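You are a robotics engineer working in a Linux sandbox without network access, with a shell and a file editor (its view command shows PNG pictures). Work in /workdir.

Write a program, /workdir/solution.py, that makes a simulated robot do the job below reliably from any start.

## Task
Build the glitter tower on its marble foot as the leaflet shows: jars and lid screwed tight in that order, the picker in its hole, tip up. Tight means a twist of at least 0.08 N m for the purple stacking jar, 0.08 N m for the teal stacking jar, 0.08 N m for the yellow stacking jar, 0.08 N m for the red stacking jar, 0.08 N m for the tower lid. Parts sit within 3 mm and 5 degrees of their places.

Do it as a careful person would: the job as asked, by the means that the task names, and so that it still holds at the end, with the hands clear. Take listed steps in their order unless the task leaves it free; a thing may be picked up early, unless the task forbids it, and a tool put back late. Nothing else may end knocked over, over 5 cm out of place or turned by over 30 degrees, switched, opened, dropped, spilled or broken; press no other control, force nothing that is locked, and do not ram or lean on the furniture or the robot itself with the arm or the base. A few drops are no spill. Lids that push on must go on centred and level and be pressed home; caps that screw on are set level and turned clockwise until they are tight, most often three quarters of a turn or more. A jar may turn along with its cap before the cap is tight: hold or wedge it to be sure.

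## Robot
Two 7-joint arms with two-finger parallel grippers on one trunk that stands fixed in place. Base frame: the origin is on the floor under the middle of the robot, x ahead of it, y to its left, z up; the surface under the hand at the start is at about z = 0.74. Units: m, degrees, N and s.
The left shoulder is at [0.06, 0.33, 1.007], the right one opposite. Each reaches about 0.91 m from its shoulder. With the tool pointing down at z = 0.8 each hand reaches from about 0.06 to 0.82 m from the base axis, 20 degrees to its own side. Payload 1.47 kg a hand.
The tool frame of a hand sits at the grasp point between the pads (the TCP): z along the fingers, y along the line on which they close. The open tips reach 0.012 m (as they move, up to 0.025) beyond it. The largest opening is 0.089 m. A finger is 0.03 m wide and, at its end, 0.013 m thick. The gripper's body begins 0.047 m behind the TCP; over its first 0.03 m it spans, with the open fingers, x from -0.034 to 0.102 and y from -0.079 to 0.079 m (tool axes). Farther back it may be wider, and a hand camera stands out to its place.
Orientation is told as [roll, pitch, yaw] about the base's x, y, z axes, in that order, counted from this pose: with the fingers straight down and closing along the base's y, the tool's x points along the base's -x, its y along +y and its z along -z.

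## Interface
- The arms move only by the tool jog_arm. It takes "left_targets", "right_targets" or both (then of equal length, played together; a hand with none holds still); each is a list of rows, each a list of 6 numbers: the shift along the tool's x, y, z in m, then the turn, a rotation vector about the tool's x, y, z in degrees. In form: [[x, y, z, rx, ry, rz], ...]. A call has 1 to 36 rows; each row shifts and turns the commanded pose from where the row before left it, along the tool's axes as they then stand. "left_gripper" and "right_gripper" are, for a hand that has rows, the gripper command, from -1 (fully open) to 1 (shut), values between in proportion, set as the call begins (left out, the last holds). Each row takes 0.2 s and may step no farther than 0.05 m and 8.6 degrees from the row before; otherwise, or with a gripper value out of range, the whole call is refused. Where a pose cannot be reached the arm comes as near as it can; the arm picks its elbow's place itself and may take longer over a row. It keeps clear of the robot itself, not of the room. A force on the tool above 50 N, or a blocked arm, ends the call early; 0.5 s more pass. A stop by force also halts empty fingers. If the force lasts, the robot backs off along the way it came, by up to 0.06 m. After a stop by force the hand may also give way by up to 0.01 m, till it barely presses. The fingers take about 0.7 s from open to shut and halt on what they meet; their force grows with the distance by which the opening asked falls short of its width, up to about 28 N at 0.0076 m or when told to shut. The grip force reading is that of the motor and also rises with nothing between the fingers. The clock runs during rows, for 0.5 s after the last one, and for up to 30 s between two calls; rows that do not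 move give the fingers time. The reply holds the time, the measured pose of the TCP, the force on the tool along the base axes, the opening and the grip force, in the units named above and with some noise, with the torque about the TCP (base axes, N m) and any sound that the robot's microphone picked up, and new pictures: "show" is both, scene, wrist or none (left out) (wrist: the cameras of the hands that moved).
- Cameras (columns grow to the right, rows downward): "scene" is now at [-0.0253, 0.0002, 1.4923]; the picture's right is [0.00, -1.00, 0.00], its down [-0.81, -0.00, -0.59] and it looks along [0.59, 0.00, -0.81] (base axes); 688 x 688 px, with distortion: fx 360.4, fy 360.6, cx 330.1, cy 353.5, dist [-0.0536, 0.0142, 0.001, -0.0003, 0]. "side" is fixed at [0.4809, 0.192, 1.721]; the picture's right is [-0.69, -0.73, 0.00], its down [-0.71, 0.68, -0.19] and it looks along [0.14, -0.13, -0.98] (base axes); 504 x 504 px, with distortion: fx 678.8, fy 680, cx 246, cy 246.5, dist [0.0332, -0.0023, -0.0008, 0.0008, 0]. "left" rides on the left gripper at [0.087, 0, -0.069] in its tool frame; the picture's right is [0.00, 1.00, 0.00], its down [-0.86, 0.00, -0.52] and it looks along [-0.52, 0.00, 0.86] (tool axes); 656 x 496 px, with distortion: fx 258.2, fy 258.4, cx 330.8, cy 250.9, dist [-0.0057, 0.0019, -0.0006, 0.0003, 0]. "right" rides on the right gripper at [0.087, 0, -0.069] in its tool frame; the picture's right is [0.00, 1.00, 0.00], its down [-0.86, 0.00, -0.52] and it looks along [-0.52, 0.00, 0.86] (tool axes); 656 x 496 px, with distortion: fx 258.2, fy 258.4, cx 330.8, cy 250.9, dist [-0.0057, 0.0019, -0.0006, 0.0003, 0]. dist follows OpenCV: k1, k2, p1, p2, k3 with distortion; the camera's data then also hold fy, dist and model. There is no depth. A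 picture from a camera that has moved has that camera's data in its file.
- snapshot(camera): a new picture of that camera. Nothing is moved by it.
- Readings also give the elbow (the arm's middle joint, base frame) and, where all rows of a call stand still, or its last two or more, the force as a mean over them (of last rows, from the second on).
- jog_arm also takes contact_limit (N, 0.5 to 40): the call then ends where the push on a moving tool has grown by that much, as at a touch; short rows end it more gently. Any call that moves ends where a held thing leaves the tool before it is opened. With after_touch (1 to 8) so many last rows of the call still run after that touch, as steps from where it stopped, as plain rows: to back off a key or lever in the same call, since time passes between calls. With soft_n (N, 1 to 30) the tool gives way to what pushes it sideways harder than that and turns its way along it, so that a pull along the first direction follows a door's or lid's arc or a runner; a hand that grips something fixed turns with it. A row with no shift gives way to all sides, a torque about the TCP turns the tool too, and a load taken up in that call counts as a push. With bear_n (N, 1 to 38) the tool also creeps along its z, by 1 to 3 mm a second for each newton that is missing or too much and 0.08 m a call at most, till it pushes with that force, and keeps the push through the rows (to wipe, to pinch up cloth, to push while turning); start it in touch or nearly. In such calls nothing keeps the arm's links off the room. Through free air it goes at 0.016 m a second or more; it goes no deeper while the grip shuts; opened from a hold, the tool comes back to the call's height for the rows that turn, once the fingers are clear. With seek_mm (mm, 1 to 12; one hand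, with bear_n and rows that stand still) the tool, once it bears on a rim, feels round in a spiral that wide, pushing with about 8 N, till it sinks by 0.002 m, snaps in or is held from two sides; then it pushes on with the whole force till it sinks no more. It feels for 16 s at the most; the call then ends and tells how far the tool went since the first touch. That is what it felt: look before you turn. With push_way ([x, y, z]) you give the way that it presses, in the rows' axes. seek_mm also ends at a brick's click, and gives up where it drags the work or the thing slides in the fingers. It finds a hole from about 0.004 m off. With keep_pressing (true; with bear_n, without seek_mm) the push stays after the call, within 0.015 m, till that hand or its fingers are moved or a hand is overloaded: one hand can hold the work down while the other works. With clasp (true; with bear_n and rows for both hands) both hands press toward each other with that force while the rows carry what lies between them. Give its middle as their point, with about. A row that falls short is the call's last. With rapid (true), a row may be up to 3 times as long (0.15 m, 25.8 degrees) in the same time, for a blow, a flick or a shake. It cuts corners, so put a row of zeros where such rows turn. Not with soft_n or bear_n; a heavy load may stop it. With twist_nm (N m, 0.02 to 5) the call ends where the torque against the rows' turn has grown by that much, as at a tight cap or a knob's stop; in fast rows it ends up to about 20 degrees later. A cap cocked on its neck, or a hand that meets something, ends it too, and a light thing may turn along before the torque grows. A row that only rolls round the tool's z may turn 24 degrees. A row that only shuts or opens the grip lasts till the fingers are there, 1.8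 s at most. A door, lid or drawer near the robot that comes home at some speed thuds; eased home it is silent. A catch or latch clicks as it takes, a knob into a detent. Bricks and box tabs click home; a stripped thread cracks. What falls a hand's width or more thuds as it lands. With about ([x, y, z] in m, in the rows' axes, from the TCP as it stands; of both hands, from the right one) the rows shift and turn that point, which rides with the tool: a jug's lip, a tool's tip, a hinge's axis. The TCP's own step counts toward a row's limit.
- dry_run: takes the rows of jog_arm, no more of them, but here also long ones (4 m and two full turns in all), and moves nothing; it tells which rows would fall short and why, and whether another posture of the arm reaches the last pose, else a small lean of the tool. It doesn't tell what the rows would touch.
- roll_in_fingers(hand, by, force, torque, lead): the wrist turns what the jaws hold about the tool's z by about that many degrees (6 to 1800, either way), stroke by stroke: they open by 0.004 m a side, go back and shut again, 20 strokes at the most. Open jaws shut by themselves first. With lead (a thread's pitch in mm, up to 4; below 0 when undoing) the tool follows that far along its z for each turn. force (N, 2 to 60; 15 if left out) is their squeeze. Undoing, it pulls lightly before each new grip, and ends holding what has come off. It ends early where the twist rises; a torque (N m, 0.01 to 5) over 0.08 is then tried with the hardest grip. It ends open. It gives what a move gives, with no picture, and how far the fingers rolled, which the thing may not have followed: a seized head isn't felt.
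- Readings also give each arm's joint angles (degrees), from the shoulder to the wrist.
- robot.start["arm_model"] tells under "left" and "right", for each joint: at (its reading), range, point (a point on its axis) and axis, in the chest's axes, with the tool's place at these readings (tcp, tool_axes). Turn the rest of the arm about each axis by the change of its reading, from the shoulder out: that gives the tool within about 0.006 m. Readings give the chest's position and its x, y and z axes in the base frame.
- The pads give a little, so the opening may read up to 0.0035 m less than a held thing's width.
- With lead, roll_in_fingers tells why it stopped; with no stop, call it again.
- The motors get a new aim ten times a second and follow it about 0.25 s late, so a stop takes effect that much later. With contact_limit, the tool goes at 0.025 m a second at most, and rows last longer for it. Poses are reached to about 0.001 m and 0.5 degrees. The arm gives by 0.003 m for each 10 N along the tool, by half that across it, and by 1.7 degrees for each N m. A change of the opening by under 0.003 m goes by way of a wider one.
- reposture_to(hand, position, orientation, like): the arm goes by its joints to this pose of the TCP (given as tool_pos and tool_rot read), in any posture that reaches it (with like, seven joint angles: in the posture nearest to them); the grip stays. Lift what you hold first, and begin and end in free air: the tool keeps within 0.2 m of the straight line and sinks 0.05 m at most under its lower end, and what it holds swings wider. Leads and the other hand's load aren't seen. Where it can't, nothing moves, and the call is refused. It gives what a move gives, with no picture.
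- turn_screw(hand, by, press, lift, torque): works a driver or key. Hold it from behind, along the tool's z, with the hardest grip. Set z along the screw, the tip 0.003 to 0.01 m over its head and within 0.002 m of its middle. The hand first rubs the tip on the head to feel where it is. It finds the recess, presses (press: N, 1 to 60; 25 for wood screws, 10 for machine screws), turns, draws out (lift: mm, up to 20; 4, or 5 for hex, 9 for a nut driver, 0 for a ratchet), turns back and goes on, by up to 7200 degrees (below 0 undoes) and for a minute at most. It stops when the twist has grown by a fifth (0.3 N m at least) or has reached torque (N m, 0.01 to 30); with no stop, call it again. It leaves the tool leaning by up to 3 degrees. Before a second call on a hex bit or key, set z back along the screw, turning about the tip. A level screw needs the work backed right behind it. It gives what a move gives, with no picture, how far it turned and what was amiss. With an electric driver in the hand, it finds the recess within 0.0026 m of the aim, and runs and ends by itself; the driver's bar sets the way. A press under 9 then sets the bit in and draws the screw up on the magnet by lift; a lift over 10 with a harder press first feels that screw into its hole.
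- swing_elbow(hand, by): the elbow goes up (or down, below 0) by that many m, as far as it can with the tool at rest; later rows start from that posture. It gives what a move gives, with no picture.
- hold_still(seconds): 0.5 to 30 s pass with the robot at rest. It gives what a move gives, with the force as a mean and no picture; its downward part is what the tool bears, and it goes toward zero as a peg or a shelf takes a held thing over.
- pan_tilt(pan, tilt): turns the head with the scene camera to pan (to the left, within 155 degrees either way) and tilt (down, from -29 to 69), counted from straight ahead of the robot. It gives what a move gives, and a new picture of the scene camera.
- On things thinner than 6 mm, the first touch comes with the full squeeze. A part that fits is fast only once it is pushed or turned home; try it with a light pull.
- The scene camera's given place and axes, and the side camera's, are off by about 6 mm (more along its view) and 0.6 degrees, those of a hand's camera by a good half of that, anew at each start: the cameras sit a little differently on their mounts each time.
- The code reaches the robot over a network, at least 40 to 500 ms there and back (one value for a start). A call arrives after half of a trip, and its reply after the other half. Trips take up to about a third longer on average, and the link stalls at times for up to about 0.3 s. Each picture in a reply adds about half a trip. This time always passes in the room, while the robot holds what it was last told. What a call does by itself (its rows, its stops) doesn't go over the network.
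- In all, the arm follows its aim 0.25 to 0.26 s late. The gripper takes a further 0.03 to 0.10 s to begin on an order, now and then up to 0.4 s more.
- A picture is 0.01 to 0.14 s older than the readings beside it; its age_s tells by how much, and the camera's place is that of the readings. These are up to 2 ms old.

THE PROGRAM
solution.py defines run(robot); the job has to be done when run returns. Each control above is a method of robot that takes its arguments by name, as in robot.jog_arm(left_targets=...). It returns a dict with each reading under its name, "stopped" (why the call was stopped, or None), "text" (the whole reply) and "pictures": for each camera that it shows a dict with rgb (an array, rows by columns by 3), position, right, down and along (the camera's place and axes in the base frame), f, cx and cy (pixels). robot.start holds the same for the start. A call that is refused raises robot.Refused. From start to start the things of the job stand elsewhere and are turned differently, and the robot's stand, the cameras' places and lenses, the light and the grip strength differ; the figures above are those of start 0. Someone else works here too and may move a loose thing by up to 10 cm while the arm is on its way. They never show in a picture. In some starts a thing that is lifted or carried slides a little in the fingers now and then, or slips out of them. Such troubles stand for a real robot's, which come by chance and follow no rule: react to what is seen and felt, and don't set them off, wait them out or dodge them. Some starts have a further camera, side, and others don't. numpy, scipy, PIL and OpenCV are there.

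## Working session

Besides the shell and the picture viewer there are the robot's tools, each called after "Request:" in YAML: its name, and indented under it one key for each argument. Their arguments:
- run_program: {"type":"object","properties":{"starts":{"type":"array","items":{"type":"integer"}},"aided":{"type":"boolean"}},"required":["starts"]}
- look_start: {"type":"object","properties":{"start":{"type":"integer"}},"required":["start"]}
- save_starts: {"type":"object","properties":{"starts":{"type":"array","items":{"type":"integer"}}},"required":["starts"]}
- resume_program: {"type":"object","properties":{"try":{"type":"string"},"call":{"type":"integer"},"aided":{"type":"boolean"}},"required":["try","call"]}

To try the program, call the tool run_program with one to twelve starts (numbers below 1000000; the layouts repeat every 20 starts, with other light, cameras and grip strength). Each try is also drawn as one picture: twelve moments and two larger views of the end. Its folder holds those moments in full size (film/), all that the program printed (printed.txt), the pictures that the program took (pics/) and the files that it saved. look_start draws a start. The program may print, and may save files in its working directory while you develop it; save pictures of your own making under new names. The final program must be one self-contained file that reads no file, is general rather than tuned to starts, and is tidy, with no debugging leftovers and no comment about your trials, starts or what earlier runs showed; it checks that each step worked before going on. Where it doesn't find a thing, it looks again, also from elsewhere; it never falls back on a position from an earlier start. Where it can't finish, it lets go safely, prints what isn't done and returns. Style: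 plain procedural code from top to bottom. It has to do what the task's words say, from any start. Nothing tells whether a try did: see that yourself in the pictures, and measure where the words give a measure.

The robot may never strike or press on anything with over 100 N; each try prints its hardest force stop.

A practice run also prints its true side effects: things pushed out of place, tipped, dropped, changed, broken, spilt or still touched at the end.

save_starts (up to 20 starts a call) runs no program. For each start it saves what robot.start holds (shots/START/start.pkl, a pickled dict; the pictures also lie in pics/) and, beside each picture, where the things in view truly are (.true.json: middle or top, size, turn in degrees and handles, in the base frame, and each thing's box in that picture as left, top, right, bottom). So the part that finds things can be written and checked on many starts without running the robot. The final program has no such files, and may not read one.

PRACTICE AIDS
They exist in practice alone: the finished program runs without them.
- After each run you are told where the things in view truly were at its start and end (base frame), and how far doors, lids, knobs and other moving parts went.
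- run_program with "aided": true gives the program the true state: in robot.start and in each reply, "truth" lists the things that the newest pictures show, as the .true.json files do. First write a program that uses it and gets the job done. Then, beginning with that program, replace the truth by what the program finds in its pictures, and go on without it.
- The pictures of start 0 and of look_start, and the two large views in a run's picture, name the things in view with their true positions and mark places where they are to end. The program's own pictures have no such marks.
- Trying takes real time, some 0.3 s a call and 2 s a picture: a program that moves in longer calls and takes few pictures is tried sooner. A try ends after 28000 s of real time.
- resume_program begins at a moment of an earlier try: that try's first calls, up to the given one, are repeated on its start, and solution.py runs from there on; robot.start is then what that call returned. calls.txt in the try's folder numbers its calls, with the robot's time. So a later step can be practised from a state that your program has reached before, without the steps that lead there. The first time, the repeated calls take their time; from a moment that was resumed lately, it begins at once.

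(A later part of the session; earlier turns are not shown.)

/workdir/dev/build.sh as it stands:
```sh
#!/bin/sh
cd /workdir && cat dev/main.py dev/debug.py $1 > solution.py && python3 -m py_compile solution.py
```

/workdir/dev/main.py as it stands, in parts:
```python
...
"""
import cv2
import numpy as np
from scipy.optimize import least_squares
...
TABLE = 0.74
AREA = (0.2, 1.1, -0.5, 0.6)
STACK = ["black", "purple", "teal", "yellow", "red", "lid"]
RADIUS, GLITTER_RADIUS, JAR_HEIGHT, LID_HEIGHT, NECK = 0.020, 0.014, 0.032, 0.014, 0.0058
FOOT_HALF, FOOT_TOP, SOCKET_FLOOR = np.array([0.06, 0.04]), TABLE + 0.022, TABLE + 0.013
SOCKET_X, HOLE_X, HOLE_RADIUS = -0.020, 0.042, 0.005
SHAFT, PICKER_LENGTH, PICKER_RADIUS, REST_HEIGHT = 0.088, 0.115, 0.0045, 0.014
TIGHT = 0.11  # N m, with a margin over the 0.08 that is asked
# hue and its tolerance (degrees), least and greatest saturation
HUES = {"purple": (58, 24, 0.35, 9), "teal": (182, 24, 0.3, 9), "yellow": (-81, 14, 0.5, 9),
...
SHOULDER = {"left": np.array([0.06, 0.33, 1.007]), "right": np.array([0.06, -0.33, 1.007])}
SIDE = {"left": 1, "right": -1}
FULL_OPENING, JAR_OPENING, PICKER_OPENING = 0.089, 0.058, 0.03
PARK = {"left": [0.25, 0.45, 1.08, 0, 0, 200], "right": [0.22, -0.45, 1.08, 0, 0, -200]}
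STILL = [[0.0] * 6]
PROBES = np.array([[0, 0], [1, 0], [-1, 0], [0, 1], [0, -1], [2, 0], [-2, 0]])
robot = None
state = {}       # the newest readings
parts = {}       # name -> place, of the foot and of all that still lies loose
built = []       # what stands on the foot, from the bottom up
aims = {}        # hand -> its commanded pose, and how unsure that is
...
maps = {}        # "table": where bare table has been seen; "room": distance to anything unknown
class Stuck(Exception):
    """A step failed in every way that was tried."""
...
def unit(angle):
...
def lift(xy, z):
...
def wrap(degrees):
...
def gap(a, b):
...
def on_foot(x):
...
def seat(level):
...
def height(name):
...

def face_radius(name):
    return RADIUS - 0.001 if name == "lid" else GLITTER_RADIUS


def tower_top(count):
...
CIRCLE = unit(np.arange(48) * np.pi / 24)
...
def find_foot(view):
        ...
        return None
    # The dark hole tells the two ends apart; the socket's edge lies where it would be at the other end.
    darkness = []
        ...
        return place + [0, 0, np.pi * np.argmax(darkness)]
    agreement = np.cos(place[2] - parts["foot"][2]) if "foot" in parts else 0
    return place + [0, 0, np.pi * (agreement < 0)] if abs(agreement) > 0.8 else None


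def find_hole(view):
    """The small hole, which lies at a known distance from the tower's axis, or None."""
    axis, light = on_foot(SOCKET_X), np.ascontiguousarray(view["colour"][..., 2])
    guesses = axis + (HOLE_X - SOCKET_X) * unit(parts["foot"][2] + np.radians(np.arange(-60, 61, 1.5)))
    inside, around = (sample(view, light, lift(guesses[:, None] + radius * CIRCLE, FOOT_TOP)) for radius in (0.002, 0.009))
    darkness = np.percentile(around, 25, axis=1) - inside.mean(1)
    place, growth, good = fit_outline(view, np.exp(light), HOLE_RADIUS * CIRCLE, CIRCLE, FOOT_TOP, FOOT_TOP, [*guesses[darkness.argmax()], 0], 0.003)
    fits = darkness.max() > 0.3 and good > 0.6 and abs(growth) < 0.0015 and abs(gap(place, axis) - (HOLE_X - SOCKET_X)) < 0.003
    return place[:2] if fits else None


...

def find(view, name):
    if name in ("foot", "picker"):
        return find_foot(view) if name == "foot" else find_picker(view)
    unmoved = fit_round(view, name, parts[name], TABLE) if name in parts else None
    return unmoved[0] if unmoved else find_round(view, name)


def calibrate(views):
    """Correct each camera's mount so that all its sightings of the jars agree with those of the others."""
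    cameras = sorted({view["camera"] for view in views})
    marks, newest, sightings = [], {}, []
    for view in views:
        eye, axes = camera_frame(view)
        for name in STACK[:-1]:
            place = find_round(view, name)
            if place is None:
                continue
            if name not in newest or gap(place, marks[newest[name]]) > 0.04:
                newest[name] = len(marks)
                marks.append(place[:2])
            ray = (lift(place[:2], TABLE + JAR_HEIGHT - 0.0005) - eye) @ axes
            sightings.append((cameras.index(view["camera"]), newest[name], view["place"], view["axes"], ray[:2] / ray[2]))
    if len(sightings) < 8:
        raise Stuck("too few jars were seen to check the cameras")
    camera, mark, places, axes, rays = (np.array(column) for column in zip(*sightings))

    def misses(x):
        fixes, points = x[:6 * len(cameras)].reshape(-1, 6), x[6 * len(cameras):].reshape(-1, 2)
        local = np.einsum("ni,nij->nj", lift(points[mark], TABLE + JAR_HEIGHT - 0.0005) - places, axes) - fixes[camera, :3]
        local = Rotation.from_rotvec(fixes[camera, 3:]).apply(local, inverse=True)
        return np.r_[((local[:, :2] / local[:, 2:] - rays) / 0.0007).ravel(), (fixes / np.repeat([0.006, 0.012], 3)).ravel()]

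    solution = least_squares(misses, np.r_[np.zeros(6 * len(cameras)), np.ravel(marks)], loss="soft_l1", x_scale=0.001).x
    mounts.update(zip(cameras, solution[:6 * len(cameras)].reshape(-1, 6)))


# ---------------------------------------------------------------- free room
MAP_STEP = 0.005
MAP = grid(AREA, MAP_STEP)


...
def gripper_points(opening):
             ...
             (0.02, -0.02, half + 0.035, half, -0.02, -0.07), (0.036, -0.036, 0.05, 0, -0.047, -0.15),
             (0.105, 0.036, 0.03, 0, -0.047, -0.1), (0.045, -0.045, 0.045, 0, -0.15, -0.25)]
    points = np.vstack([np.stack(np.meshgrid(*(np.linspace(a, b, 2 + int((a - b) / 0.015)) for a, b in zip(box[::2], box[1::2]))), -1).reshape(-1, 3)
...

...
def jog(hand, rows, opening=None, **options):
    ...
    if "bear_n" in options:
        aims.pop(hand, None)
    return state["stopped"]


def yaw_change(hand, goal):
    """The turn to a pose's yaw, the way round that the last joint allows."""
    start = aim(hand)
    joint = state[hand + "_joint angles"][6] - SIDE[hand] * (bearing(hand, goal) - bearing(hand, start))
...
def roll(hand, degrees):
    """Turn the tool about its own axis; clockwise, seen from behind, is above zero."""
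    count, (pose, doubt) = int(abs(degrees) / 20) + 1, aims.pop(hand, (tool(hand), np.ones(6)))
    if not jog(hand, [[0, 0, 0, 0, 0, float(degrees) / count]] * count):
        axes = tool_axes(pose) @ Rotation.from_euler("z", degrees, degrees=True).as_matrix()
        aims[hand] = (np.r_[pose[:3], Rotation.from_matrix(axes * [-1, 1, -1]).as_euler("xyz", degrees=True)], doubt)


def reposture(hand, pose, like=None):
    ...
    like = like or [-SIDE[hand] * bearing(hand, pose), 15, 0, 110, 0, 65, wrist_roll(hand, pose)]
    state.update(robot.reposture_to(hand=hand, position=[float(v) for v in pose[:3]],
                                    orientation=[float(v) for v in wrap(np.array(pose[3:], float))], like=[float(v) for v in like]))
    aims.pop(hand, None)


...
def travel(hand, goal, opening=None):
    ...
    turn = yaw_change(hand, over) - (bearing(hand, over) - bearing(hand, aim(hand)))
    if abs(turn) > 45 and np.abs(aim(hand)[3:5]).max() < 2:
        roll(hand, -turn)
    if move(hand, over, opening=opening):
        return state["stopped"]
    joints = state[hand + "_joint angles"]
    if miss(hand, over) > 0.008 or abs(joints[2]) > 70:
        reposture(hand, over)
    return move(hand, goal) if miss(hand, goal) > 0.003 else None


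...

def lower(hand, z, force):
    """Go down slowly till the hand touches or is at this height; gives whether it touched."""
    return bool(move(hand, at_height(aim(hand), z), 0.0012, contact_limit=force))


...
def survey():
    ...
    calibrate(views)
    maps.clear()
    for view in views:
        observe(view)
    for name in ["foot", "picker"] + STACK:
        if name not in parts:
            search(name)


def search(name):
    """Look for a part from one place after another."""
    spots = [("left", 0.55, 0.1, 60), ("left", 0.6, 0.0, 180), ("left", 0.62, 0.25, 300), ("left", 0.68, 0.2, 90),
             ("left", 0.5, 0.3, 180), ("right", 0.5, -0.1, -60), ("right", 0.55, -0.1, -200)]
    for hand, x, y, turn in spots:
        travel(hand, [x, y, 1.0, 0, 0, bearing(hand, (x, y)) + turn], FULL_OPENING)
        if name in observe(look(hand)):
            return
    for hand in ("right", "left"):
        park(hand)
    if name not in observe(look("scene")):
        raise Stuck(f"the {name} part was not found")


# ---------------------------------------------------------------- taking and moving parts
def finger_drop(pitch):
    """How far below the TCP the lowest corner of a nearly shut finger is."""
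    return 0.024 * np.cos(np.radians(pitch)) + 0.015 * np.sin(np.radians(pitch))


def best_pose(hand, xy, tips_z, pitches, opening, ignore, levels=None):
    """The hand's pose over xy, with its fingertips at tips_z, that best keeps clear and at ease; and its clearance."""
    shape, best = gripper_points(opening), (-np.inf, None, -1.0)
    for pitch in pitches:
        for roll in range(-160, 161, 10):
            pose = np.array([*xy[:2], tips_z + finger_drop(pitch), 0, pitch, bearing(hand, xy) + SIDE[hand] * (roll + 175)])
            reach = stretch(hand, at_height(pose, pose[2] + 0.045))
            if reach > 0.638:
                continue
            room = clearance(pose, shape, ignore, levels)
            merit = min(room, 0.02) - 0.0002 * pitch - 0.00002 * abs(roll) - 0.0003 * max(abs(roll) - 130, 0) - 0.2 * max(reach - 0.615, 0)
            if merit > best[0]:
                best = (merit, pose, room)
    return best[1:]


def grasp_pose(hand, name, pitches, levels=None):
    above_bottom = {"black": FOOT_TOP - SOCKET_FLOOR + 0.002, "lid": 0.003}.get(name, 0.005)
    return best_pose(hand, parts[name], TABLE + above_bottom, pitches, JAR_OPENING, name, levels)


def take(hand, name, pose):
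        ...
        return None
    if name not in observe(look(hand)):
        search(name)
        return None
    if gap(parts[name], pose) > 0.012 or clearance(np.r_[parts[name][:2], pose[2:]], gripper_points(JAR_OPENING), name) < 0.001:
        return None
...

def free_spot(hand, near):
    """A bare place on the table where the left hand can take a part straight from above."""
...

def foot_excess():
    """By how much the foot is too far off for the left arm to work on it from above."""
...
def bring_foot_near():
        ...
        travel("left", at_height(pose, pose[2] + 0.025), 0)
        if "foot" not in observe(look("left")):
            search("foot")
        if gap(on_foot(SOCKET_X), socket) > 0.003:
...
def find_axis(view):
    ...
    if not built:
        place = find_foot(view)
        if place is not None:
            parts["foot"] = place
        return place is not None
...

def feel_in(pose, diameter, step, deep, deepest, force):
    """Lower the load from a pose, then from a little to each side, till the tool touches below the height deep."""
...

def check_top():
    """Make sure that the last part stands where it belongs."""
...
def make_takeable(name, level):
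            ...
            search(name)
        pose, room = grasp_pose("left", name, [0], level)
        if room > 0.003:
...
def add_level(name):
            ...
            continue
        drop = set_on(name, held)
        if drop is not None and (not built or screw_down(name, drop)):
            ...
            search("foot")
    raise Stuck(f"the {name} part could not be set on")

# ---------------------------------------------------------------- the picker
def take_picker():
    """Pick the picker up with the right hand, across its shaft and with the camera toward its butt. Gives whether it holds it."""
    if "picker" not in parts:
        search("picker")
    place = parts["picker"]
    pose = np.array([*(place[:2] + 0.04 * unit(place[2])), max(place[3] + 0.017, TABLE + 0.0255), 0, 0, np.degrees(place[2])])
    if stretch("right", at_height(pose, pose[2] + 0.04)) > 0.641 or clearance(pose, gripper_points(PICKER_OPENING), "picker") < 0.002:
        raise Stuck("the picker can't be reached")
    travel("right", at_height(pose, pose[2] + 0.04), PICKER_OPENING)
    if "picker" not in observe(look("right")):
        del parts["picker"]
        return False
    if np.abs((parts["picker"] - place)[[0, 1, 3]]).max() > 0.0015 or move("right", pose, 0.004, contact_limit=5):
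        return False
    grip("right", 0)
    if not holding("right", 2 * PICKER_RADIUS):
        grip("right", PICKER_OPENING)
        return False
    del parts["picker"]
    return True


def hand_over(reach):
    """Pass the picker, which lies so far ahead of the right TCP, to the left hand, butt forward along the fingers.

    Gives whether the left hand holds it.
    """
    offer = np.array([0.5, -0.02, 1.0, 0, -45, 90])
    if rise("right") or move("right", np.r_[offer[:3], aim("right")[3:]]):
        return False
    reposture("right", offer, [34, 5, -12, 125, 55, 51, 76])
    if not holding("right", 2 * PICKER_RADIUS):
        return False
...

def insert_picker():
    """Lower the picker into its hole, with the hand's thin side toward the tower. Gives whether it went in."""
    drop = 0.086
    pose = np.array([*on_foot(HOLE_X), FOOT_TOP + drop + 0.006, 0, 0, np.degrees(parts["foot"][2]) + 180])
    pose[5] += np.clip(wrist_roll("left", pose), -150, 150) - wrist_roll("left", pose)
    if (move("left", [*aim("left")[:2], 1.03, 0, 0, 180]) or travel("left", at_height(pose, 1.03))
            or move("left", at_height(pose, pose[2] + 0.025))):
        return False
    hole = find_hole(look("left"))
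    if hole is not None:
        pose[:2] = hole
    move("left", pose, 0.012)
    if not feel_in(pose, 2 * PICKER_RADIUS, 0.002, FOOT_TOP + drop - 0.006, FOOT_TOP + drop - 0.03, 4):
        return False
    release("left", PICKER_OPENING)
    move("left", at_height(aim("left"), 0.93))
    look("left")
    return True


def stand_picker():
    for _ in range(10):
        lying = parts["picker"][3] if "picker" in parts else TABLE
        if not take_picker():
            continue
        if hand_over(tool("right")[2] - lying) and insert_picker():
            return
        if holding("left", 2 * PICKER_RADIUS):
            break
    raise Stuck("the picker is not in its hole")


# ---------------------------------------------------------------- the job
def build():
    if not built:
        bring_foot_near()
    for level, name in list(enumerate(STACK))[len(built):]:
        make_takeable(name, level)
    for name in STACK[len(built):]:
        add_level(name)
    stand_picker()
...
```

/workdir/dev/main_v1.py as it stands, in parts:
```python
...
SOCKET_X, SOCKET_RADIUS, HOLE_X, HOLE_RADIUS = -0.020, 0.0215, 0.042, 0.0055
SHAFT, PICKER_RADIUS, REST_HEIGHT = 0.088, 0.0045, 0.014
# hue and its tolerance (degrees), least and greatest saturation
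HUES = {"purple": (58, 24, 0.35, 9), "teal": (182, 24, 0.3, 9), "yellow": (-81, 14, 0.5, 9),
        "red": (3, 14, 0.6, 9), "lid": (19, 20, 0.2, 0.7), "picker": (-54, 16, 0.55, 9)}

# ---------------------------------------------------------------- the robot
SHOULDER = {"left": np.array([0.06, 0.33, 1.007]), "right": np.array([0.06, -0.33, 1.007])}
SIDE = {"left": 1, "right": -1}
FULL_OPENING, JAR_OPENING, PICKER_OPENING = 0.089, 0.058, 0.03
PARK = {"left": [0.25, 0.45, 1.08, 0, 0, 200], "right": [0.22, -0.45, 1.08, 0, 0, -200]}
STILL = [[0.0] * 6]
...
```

```bash
cd /workdir && cp dev/main.py dev/main_v2.py && python3 - <<'E'
s=open('dev/main.py').read()
def rep(a,b):
    global s
    assert s.count(a)==1,(s.count(a),a)
    s=s.replace(a,b)
def between(a,b,new):
    global s
    i=s.index(a); j=s.index(b,i); s=s[:i]+new+s[j:]

rep('''SHAFT, PICKER_LENGTH, PICKER_RADIUS, REST_HEIGHT = 0.088, 0.115, 0.0045, 0.014
TIGHT = 0.11  # N m, with a margin over the 0.08 that is asked
''','''SHAFT, PICKER_RADIUS, REST_HEIGHT = 0.088, 0.0045, 0.014
THREAD_TURN, THREAD_DEPTH = 530, 0.0046
TIGHT = 0.11  # N m, with a margin over the 0.08 that is asked
# rings of the surface: radius, height above the middle, normal (outward, upward), width, 1 where it has the part's colour
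JAR_RINGS = np.array([[5, -12, 0, -1, 10, 0], [13, -13, 0, -1, 6, 0], [18, -16, 0, -1, 4, 0], [20, -14, 1, 0, 4, 0], [20, -10, 1, 0, 4, 0],
                      [20, -5.5, 1, 0, 5, 1], [20, 0, 1, 0, 5.5, 1], [20, 5, 1, 0, 5, 1], [20, 9, 1, 0, 2.5, 0], [17, 13, 1, 0, 6, 0],
                      [15.5, 16, 0, 1, 3, 0], [10.5, 15, 0, 1, 7, 1], [4, 15, 0, 1, 7, 1]])
LID_RINGS = np.array([[6, -7, 0, -1, 12, 1], [16, -7, 0, -1, 8, 1], [20, -5, 1, 0, 4.5, 1], [20, 0, 1, 0, 5, 1], [20, 5, 1, 0, 4.5, 1],
                      [16, 7, 0, 1, 8, 1], [6, 7, 0, 1, 12, 1]])
''')
rep('''PARK = {''','''PITCH_RANGE = (-30, 60)  # beyond it the hand's camera or the wrist would touch the table
PARK = {''')
between('''    # The dark hole tells''','def find_hole','''    agreement = np.cos(place[2] - parts["foot"][2]) if "foot" in parts else 0
    if abs(agreement) > 0.8:
        return place + [0, 0, np.pi * (agreement < 0)]
    # The dark hole tells the two ends apart; the socket's edge lies where it would be at the other end.
    darkness = []
    for end in (1, -1):
        rings = place[:2] + end * HOLE_X * unit(place[2]) + CIRCLE * np.array([0.002, 0.009])[:, None, None]
        hole, around = sample(view, view["colour"], lift(rings, FOOT_TOP))[..., 2]
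        darkness.append(np.percentile(around, 25) - np.median(hole))
    return place + [0, 0, np.pi * np.argmax(darkness)] if max(darkness) > 0.25 and np.ptp(darkness) > 0.2 else None


''')
between('def find(view, name):','def calibrate','''def find(view, name):
    """A part's place in a view, or None. A sighting far from where the part is known to be doesn't count."""
    if name in STACK:
        unmoved = fit_round(view, name, parts[name], TABLE) if name in parts else None
        place = unmoved[0] if unmoved else find_round(view, name)
    else:
        place = find_foot(view) if name == "foot" else find_picker(view)
    return None if place is None or name in parts and gap(place, parts[name]) > 0.14 else place


def fit_fallen(views, name, xy):
    """How well the views show a jar or the lid lying in any way near xy; its middle; and the direction to its top."""
    radius, above, outward, upward, width, coloured = np.repeat(LID_RINGS if name == "lid" else JAR_RINGS, 16, axis=0).T
    area, around = radius * width * np.pi / 8 / (2e6 * RADIUS * height(name)), np.tile(CIRCLE[::3], (len(radius) // 16, 1))
    fields = []
    for view in views:
        own = colour_mask(view, name) * (1 - view["green"])
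        fields.append(np.dstack([2 * own - 1, 0.5 - np.maximum(own, view["green"])]).astype(np.float32))
    random, middles, axes = np.random.default_rng(0), lift([xy], TABLE + RADIUS), np.zeros((1, 3))
    for spread in np.geomspace(1, 0.03, 10):
        parents = random.integers(len(middles), size=900)
        middles, axes = middles[parents] + random.normal(0, 0.012 * spread, (900, 3)), axes[parents] + random.normal(0, 0.8 * spread, (900, 3))
        axes /= np.linalg.norm(axes, axis=1, keepdims=True)
        middles[:, 2] = np.maximum(middles[:, 2], TABLE - 0.002 + half_height(name, axes))
        side = np.cross(axes, random.normal(size=3))
        side /= np.linalg.norm(side, axis=1, keepdims=True)
        radial = around @ np.stack([side, np.cross(axes, side)], 1)
        points = middles[:, None] + 0.001 * (radius[:, None] * radial + above[:, None] * axes[:, None])
        normals = outward[:, None] * radial + upward[:, None] * axes[:, None]
        scores = []
        for view, field in zip(views, fields):
            rays = camera_frame(view)[0] - middles
            facing = np.maximum(np.einsum("nkj,nj->nk", normals, rays / np.linalg.norm(rays, axis=1, keepdims=True)), 0)
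            seen = sample(view, field, points)
            scores.append((facing * np.where(coloured, seen[..., 0], seen[..., 1])) @ area)
        score = np.maximum(scores, 0).mean(0)  # a view in which it is hidden says nothing
        best = np.argsort(-score)[:40]
        middles, axes = middles[best], axes[best]
    return score[best[0]], middles[0], axes[0]


def find_fallen(views, name):
    """The middle of a jar or the lid that lies in any way on the table or the foot, and the direction to its top; or None."""
    seen = sum(sample(view, colour_mask(view, name) * (1 - view["green"]), lift(MAP, TABLE + RADIUS)) for view in views)
    seen = cv2.GaussianBlur(seen, (0, 0), 2) * (maps["room"] > 0)
    peaks = np.argwhere((seen == cv2.dilate(seen, np.ones((9, 9)))) & (seen > 0.3))
    fits = [fit_fallen(views, name, MAP[peak]) for peak in sorted(map(tuple, peaks), key=lambda peak: -seen[peak])[:4]]
    score, middle, axis = max(fits, key=lambda fit: fit[0], default=(0, None, None))
    return (middle, axis) if score > 0.25 else None


''')
rep('''def face_radius(name):''','''def half_height(name, axis):
    """How far a jar or the lid reaches below its middle when its axis points this way."""
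    return height(name) / 2 * np.abs(axis[..., 2]) + RADIUS * np.linalg.norm(axis[..., :2], axis=-1)


def face_radius(name):''')
rep('''(0.045, -0.045, 0.045, 0, -0.15, -0.25)]''','''(0.045, -0.045, 0.045, 0, -0.15, -0.2), (0.05, -0.13, 0.06, 0, -0.2, -0.29)]''')
rep('''    state.update(robot.reposture_to(hand=hand, position=[float(v) for v in pose[:3]],
                                    orientation=[float(v) for v in wrap(np.array(pose[3:], float))], like=[float(v) for v in like]))
    aims.pop(hand, None)
''','''    aims.pop(hand, None)
    try:
        state.update(robot.reposture_to(hand=hand, position=[float(v) for v in pose[:3]],
                                        orientation=[float(v) for v in wrap(np.array(pose[3:], float))], like=[float(v) for v in like]))
    except robot.Refused:
        move(hand, pose)
''')
rep('''    """Turn the tool about its own axis; clockwise, seen from behind, is above zero."""
''','''    """Turn the tool about its own axis, clockwise as seen from behind if above zero; gives why it was stopped, or None."""
''')
rep('''as_euler("xyz", degrees=True)], doubt)
''','''as_euler("xyz", degrees=True)], doubt)
    return state["stopped"]
''')
rep('''    if abs(turn) > 45 and np.abs(aim(hand)[3:5]).max() < 2:
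        roll(hand, -turn)
    if move(hand, over, opening=opening):
        return state["stopped"]
    joints = state[hand + "_joint angles"]
    if miss(hand, over) > 0.008 or abs(joints[2]) > 70:
        reposture(hand, over)
    return move(hand, goal) if miss(hand, goal) > 0.003 else None
''','''    if abs(turn) > 45 and np.abs(aim(hand)[3:5]).max() < 2 and roll(hand, -turn) or move(hand, over, opening=opening):
        return state["stopped"]
    if miss(hand, over) > 0.008 or abs(state[hand + "_joint angles"][2]) > 70:
        reposture(hand, over)
    if miss(hand, over) > 0.008:
        return "the arm fell short"
    return move(hand, goal) if miss(hand, goal) > 0.003 else None
''')
rep('''def lower(hand, z, force):
    """Go down slowly till the hand touches or is at this height; gives whether it touched."""
    return bool(move(hand, at_height(aim(hand), z), 0.0012, contact_limit=force))
''','''def loaded(hand):
    return state[hand + "_grip_width"] > 0.004 and state[hand + "_gripper_force"] > 5


def lower(hand, z, force, step=0.0012):
    """Go down slowly till the hand touches or is at this height; gives whether it touched."""
    return bool(move(hand, at_height(aim(hand), z), step, contact_limit=force))
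''')
between('''    maps.clear()
    for view in views:''','# ---------------------------------------------------------------- taking','''    maps.clear()
    parts.clear()
    for name in ["foot", "picker"] + STACK:
        places = [place for place in (find(view, name) for view in views) if place is not None]
        if places:
            ends = np.array([place[:2] + 0.1 * unit(place[2]) for place in places])
            apart = np.linalg.norm(ends[:, None] - ends, axis=2)
            parts[name] = places[np.flatnonzero(apart[apart.sum(1).argmin()] < 0.12)[-1]]  # the newest that agrees with most
    for view in views:
        update_maps(view)
    for name in ["foot", "picker"] + STACK:
        if name not in parts:
            search(name, SEARCH_SPOTS[0])


def look_around(xy):
    """Views of a place from three sides."""
    views = []
    for turn in sorted((60, 180, 300), reverse=state["left_joint angles"][6] > 0):
        travel("left", [*xy[:2], max(0.96, safe_height()), 0, 0, bearing("left", xy) + turn], FULL_OPENING)
        views.append(look("left"))
    return views


def search(name, near):
    """Look for a part near a place, then all over the table. If it has fallen over, stand it up."""
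    spots = [near, *SEARCH_SPOTS]
    for _ in range(14):
        parts.pop(name, None)
        if not spots:
            break
        spot = spots.pop(0)
        views = look_around(spot)
        places = [place for place in (find(view, name) for view in views) if place is not None]
        for one, other in combinations(places, 2):
            if gap(one, other) < 0.005 and np.cos(one[2] - other[2]) > 0.9:
                parts[name] = other
                observe(views[-1])
                return
        fallen = find_fallen(views, name) if name in STACK else None
        if fallen:
            spots.insert(0, tumble(name, *fallen) if gap(fallen[0], spot) < 0.06 else fallen[0])
        elif places and gap(places[-1], spot) > 0.06:
            spots.insert(0, places[-1])
    raise Stuck(f"the {name} part was not found standing")


''')
rep('''AREA = (0.2, 1.1, -0.5, 0.6)
''','''AREA = (0.2, 1.1, -0.5, 0.6)
SEARCH_SPOTS = [(0.55, 0.08), (0.68, 0.28), (0.5, -0.12), (0.68, 0.05), (0.45, 0.3)]
''')
rep('import cv2\n','from itertools import combinations, product\n\nimport cv2\n')
between('def best_pose','def grasp_pose','''def best_pose(hand, xy, tips_z, pitches, opening, ignore, levels=None):
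    """The hand's pose over xy, with its fingertips at tips_z, that best keeps clear and at ease; and its clearance."""
    shape, best = gripper_points(opening), (-np.inf, None, -1.0)
    for pitch, turn in product(pitches, range(-160, 161, 10)):
        pose = np.array([*xy[:2], tips_z + finger_drop(pitch), 0, pitch, bearing(hand, xy) + SIDE[hand] * (turn + 175)])
        reach = stretch(hand, at_height(pose, pose[2] + 0.045))
        if reach > 0.638 or pitch > 25 and abs(turn) > 40:
            continue
        room = clearance(pose, shape, ignore, levels)
        merit = min(room, 0.02) - 0.0002 * pitch - 0.00002 * abs(turn) - 0.0003 * max(abs(turn) - 130, 0) - 0.2 * max(reach - 0.615, 0)
        if merit > best[0]:
            best = (merit, pose, room)
    return best[1:]


''')
rep('''    if name not in observe(look(hand)):
        search(name)
        return None
    if gap(parts[name], pose) > 0.012''','''    if name not in observe(look(hand)):
        search(name, pose)
        return None
    if gap(parts[name], pose) > 0.012''')
between('def free_spot','def foot_excess','''def free_pose(hand, pitch, taker, margin):
    """The hand's pose over a bare place of the table, where the taker can get at a part straight from above."""
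    bare = cv2.distanceTransform(maps["table"], cv2.DIST_L2, 5) * MAP_STEP
    for name, place in parts.items():
        bare = np.minimum(bare, part_distance(name, place, MAP))
    if built:
        bare = np.minimum(bare, np.linalg.norm(MAP - on_foot(SOCKET_X), axis=-1) - 0.065)
    reach = {side: np.linalg.norm(MAP - SHOULDER[side][:2], axis=-1) for side in SIDE}
    merit = np.minimum(bare, margin) - 0.03 * np.linalg.norm(MAP - tool(hand)[:2], axis=-1)
    merit[(reach[taker] > 0.66) | (np.minimum(reach[taker], reach[hand]) < 0.45) | (reach[hand] > 0.72)] = -1
    choices = []
    for _ in range(15):
        cell = np.unravel_index(merit.argmax(), merit.shape)
        pose, room = best_pose(hand, MAP[cell], TABLE + 0.003, [pitch], JAR_OPENING, None)
        choices.append((min(room, 0.012, bare[cell] - 0.03), pose))
        merit[np.linalg.norm(MAP - MAP[cell], axis=-1) < 0.035] = -1
    return max(choices, key=lambda choice: choice[0])[1]


def put_down(hand, pitch, taker="left", margin=0.07):
    """Put what the hand holds, if it still does, on a free place of the table. Gives where the hand let go."""
    if loaded(hand):
        goal = free_pose(hand, pitch, taker, margin)
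        if not travel(hand, at_height(goal, TABLE + 0.055)):
            lower(hand, TABLE + 0.012, 3, 0.002)
    pose = aim(hand)
    grip(hand, JAR_OPENING)
    move(hand, pose - np.r_[0.03 * tool_axes(pose)[:, 2], 0, 0, 0])
    return pose[:2] + 0.015 * tool_axes(pose)[:2, 2]


def tumble(name, middle, axis):
    """Take a fallen part across its axis, turn it toward upright by up to a quarter turn and put it on a free place.

    Gives where to look for it next.
    """
    opening, best = 0.066, (-np.inf, None, None, None)
    shape, pitches = gripper_points(opening), np.arange(PITCH_RANGE[0], PITCH_RANGE[1] + 1, 10)
    for hand, pitch, turn in product(SIDE, pitches[:-2], range(-160, 161, 10)):
        pose = np.array([0, 0, 0, 0, pitch, bearing(hand, middle) + SIDE[hand] * (turn + 175)], float)
        askew = abs(axis @ tool_axes(pose)[:, 1])
        pose[:3] = middle - 0.008 * tool_axes(pose)[:, 2]
        pose[2] = max(pose[2], TABLE + 0.002 + finger_drop(abs(pitch)))
        if 0.3 < askew < 0.97 or stretch(hand, at_height(pose, pose[2] + 0.045)) > 0.638 or pitch > 25 and abs(turn) > 40:
            continue
        # The tilts at which it could be let go: best is upright, next best on its side, else it is only moved.
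        lean = np.degrees(np.arctan2(-axis[:2] @ unit(np.radians(pose[5])), axis[2]))
        tilts = np.abs(wrap(lean + pitch - pitches))
        costs = np.minimum(np.where(tilts < 35, 0.2 * tilts, 99), np.where(np.abs(tilts - 90) < 15, 40 + np.abs(tilts - 90), 99))
        costs = (costs if askew < 0.3 else 99) + 0.01 * np.abs(pitches)
        room = clearance(pose, shape)
        merit = 500 * min(room, 0.012) - costs.min() - 20 * min(askew, 1 - askew) - 0.02 * abs(pitch) - 3 * (hand == "right")
        if room > 0.002 and merit > best[0]:
            best = (merit, hand, pose, pitches[costs.argmin()])
    _, hand, pose, pitch = best
    if hand is None:
        raise Stuck(f"the fallen {name} part can't be reached")
    if travel(hand, at_height(pose, pose[2] + 0.045), opening) or move(hand, pose, 0.004, contact_limit=5):
        return middle
    grip(hand, 0)
    return put_down(hand, pitch)


def bring_near(name):
    """Move a part that the left hand can't take from above to a free place where it can."""
    for hand in ("left", "right"):
        pose, room = grasp_pose(hand, name, range(0, 46, 5))
        if room > 0.003:
            if take(hand, name, pose) is not None:
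                put_aside(hand, name, pose[4])
            return
    raise Stuck(f"the {name} part can't be reached")


def put_aside(hand, name, pitch):
    """Stand the held part on a free place; if it has left the hand on the way, look for it."""
    spot = put_down(hand, pitch)
    if tool(hand)[2] < TABLE + 0.08:
        parts[name] = np.r_[spot, 0]
    else:
        search(name, spot)


''')
s=s.replace('''        if "foot" not in observe(look("left")):
            search("foot")''','''        if "foot" not in observe(look("left")):
            search("foot", socket)''')
rep('''        place = find_foot(view)
        if place is not None:
            parts["foot"] = place''','''        place = find(view, "foot")
        if place is not None:
            parts["foot"] = place''')
between('def feel_in','def check_top','''def feel_in(pose, step, deepest, force, entered):
    """Lower the load from a pose till it touches, then from a little to each side, till it has entered."""
    for probe in PROBES:
        above = pose + np.r_[tool_axes(pose)[:, :2] @ probe * step, 0, 0, 0]
        if miss("left", above) > 0.001:
            move("left", above, 0.012)
        touched = lower("left", deepest, force)
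        if touched and loaded("left") and entered():
            return True
        move("left", at_height(aim("left"), pose[2]), 0.012)
        if not touched or not loaded("left"):
            break
    return False


def twist(degrees, **options):
    """Turn the held part; gives whether the torque ended that."""
    count = int(abs(degrees) / 15) + 1
    aims.pop("left", None)
    return "torque" in (jog("left", STILL * 2 + [[0, 0, 0, 0, 0, float(degrees) / count]] * count, **options) or "")


def thread_takes(stroke):
    """Turn the held part on the neck. If the thread doesn't draw it down, turn it back so that it is free."""
    start = tool("left")[2]
    twist(stroke, bear_n=8, twist_nm=0.3)
    if start - tool("left")[2] > 0.45 * THREAD_DEPTH * stroke / THREAD_TURN and loaded("left"):
        return True
    twist(-stroke - 20, bear_n=8, twist_nm=0.3)
    jog("left", STILL * 4, bear_n=1)
    return False


def set_on(name, held):
    """Carry the held part over, and lower it into the socket or start it on the top jar's thread. Gives whether that worked."""
    level = len(built)
    for _ in range(5):
        axis = on_foot(SOCKET_X)
        if not built and foot_excess() > 0:
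            return False
        first, last = turning_range(axis, seat(level) + held[2]) if built else [bearing("left", axis) + 180] * 2
        if travel("left", [*axis, tower_top(level) + held[2] + 0.05, 0, 0, first]) or not holding("left", 2 * RADIUS):
            return False
        view = look("left")
        offset = offset_in_hand(view, name, held)
        if offset is None or not find_axis(view):
            return False
        if gap(on_foot(SOCKET_X), axis) > 0.008:
            continue
        rim = tower_top(level) + offset[2]
        pose = np.array([*on_foot(SOCKET_X), rim + 0.005, 0, 0, first])
        pose[:2] -= (tool_axes(pose) @ offset)[:2]
        move("left", pose, 0.012)
        if built:
            return feel_in(pose, 0.0013, rim - 0.009, 3, lambda: thread_takes(first - last))
        place = fit_foot(look("left"), parts["foot"])
        if place is not None and gap(place, parts["foot"]) < 0.003:
            return feel_in(pose, 0.0017, rim - 0.015, 6, lambda: tool("left")[2] < rim - 0.0055)
    return False


def press(force):
    """Push down on the held part, in steps that don't overshoot, and keep the hand from drifting sideways as it does."""
    start = tool("left")
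    for _ in range(6):
        missing = force - state["left_contact_force"][2]
        if missing < 2 or tool("left")[2] < start[2] - 0.002:
            return
        shift = np.r_[0.7 * (start - tool("left"))[:2], -missing / 2800] @ tool_axes(start)
        jog("left", [[*map(float, shift / 3), 0, 0, 0]] * 3 + STILL * 2)


def screw_down(name):
    """Run the started part down its thread, then tighten it. The push on it keeps the tower from turning along."""
    axis, z = on_foot(SOCKET_X), seat(len(built)) + finger_drop(0) + tips_above_bottom(name)
    first, last = turning_range(axis, z)
    done = first - last
    for _ in range(9):
        release("left", JAR_OPENING)
        roll("left", -yaw_change("left", [*axis, 0, 0, 0, first]))
        move("left", [*axis, z + 0.001 + THREAD_DEPTH * max(0, 1 - done / THREAD_TURN), 0, 0, first])
        grip("left", 0)
        if not holding("left", 2 * RADIUS):
            break
        if done < THREAD_TURN:
            twist(first - last, bear_n=8, twist_nm=0.3)
        else:
            press(22)
            # Fingers that have slid down onto the jar below would feel its drag instead of the thread.
            if twist(first - last, twist_nm=TIGHT) and tool("left")[2] > z - tips_above_bottom(name) + 0.0005:
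                return
        done += first - last
    release("left", JAR_OPENING)
    raise Stuck(f"the {name} part did not get tight")


''')
rep('''def grasp_pose(hand, name, pitches, levels=None):
    above_bottom = {"black": FOOT_TOP - SOCKET_FLOOR + 0.002, "lid": 0.003}.get(name, 0.005)
    return best_pose(hand, parts[name], TABLE + above_bottom, pitches, JAR_OPENING, name, levels)
''','''def tips_above_bottom(name):
    return {"black": FOOT_TOP - SOCKET_FLOOR + 0.002, "lid": 0.003}.get(name, 0.005)


def grasp_pose(hand, name, pitches, levels=None):
    return best_pose(hand, parts[name], TABLE + tips_above_bottom(name), pitches, JAR_OPENING, name, levels)
''')
rep('''        if name not in parts:
            search(name)
        pose, room = grasp_pose("left", name, [0], level)''','''        pose, room = grasp_pose("left", name, [0], level)''')
between('''        drop = set_on(name, held)''','''    raise Stuck(f"the {name} part could not be set on")''','''        if set_on(name, held):
            if built:
                screw_down(name)
            release("left", JAR_OPENING)
            built.append(name)
            check_top()
            return
        refused = loaded("left")
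        put_aside("left", name, 0)
        if refused and not built:
            search("foot", parts["foot"])
''')
between('def take_picker','def hand_over','''def take_picker():
    """Pick the picker up across its shaft. Gives how far ahead of the right TCP it lies, with the camera toward its butt; or None.

    If the right hand can't take it so, the left hand lays it down where it can.
    """
    place = parts["picker"]
    for hand, flip in (("right", 0), ("left", 0), ("left", 180)):
        pose = np.array([*(place[:2] + 0.04 * unit(place[2])), max(place[3] + 0.017, TABLE + 0.0255), 0, 0, np.degrees(place[2]) + flip])
        pose[5] += SIDE[hand] * (np.clip(wrist_roll(hand, pose), -165, 165) - wrist_roll(hand, pose))
        if stretch(hand, at_height(pose, pose[2] + 0.04)) < 0.641 and clearance(pose, gripper_points(PICKER_OPENING), "picker") > 0.002:
            break
    else:
        raise Stuck("the picker can't be reached")
    if travel(hand, at_height(pose, pose[2] + 0.04), PICKER_OPENING):
        return None
    if "picker" not in observe(look(hand)):
        search("picker", pose)
        return None
    if np.abs((parts["picker"] - place)[[0, 1, 3]]).max() > 0.0015 or move(hand, pose, 0.004, contact_limit=5):
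        return None
    grip(hand, 0)
    if not holding(hand, 2 * PICKER_RADIUS):
        grip(hand, PICKER_OPENING)
        return None
    del parts["picker"]
    if hand == "right":
        return tool(hand)[2] - place[3]
    search("picker", put_down(hand, 0, "right", 0.09))
    return None


''')
between('def insert_picker','# ---------------------------------------------------------------- the job','''def insert_picker():
    """Lower the picker into its hole, with the hand's thin side toward the tower. Gives whether it went in."""
    pose = np.array([*on_foot(HOLE_X), FOOT_TOP + 0.11, 0, 0, np.degrees(parts["foot"][2]) + 180])
    pose[5] += np.clip(wrist_roll("left", pose), -150, 150) - wrist_roll("left", pose)
    if move("left", [*aim("left")[:2], 1.03, 0, 0, 180]) or travel("left", at_height(pose, 1.03)) or move("left", pose):
        return False
    for shift in (0, 0.008, -0.008):
        hole = find_hole(look("left"))
        if hole is not None:
            break
        move("left", pose + np.r_[(0.008 - 2 * shift) * tool_axes(pose)[:, 1], 0, 0, 0])
    else:
        return False
    # A touch on the foot beside the hole tells how far the picker sticks out of the fingers.
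    pose[:2] = hole
    move("left", pose + np.r_[0.012 * tool_axes(pose)[:, 1], 0, 0, 0])
    if not lower("left", FOOT_TOP + 0.06, 3, 0.002) or not loaded("left"):
        return False
    rim = tool("left")[2]
    move("left", at_height(aim("left"), rim + 0.003))
    return feel_in(at_height(pose, rim + 0.003), 0.0015, rim - 0.024, 4, lambda: tool("left")[2] < rim - 0.008)


def picker_stands():
    """Whether the picker's shaft is seen rising from the hole."""
    pose = at_height(aim("left"), 0.93)
    move("left", pose)
    view = look("left")
    shaft = lift(np.tile(pose[:2] + np.outer([-0.002, 0, 0.002], tool_axes(pose)[:2, 1]), (8, 1, 1)), FOOT_TOP + np.linspace(0.01, 0.05, 8)[:, None])
    return sample(view, colour_mask(view, "picker"), shaft).max(1).mean() > 0.6


def stand_picker():
    for _ in range(14):
        reach = take_picker()
        if reach is None:
            continue
        if hand_over(reach) and any(loaded("left") and insert_picker() for _ in range(2)):
            release("left", PICKER_OPENING)
            if picker_stands():
                return
        hand = "left" if loaded("left") or parked("right") else "right"
        search("picker", put_down(hand, PITCH_RANGE[1], "right", 0.09) if loaded(hand) else tool(hand))
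    raise Stuck("the picker is not in its hole")


''')
open('dev/main.py','w').write(s)
E
cat > dev/t18.py <<'E'
from runs import *
import time
for p,name,calls in [('020_start1','yellow',(149,152,155)),('020_start1','yellow',(158,152,155)),('020_start3','purple',(144,147,150)),('020_start3','purple',(153,147,157)),('020_start3','teal',(144,147,150)),('020_start3','black',(144,147,150)),('020_start3','lid',(144,147,150))]:
    restore(p); V=[view(p,c) for c in calls if c in pics(p)]; t=time.time()
    _f=m.fit_fallen; log=[]
    def f(*a): r=_f(*a); log.append(round(r[0],2)); return r
    m.fit_fallen=f; r=m.find_fallen(V,name); m.fit_fallen=_f
    print(p,name,len(V),log,r and (r[0].round(4),'tilt %.0f az %.0f'%(np.degrees(np.arccos(r[1][2])),np.degrees(np.arctan2(r[1][1],r[1][0])))),'%.1fs'%(time.time()-t))
E
cd dev; python3 t18.py
```

```text
020_start1 yellow 3 [np.float64(0.56), np.float64(0.28)] (array([0.7256, 0.2201, 0.7559]), 'tilt 177 az -4') 2.5s
020_start1 yellow 3 [np.float64(0.28), np.float64(0.5)] (array([0.7255, 0.2201, 0.7559]), 'tilt 177 az 5') 2.3s
020_start3 purple 3 [np.float64(0.62)] (array([0.5769, 0.1058, 0.7636]), 'tilt 128 az -139') 1.0s
020_start3 purple 3 [np.float64(0.59)] (array([0.5775, 0.1073, 0.7636]), 'tilt 130 az -142') 1.3s
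020_start3 teal 3 [np.float64(0.38)] (array([0.4652, 0.1554, 0.7568]), 'tilt 5 az -36') 1.1s
020_start3 black 3 [np.float64(0.33), np.float64(0.33), np.float64(0.33), np.float64(0.31)] (array([0.6484, 0.4762, 0.7593]), 'tilt 15 az -49') 4.2s
020_start3 lid 3 [np.float64(2.3), np.float64(0.0)] (array([0.7002, 0.1239, 0.748 ]), 'tilt 176 az -117') 1.1s
```

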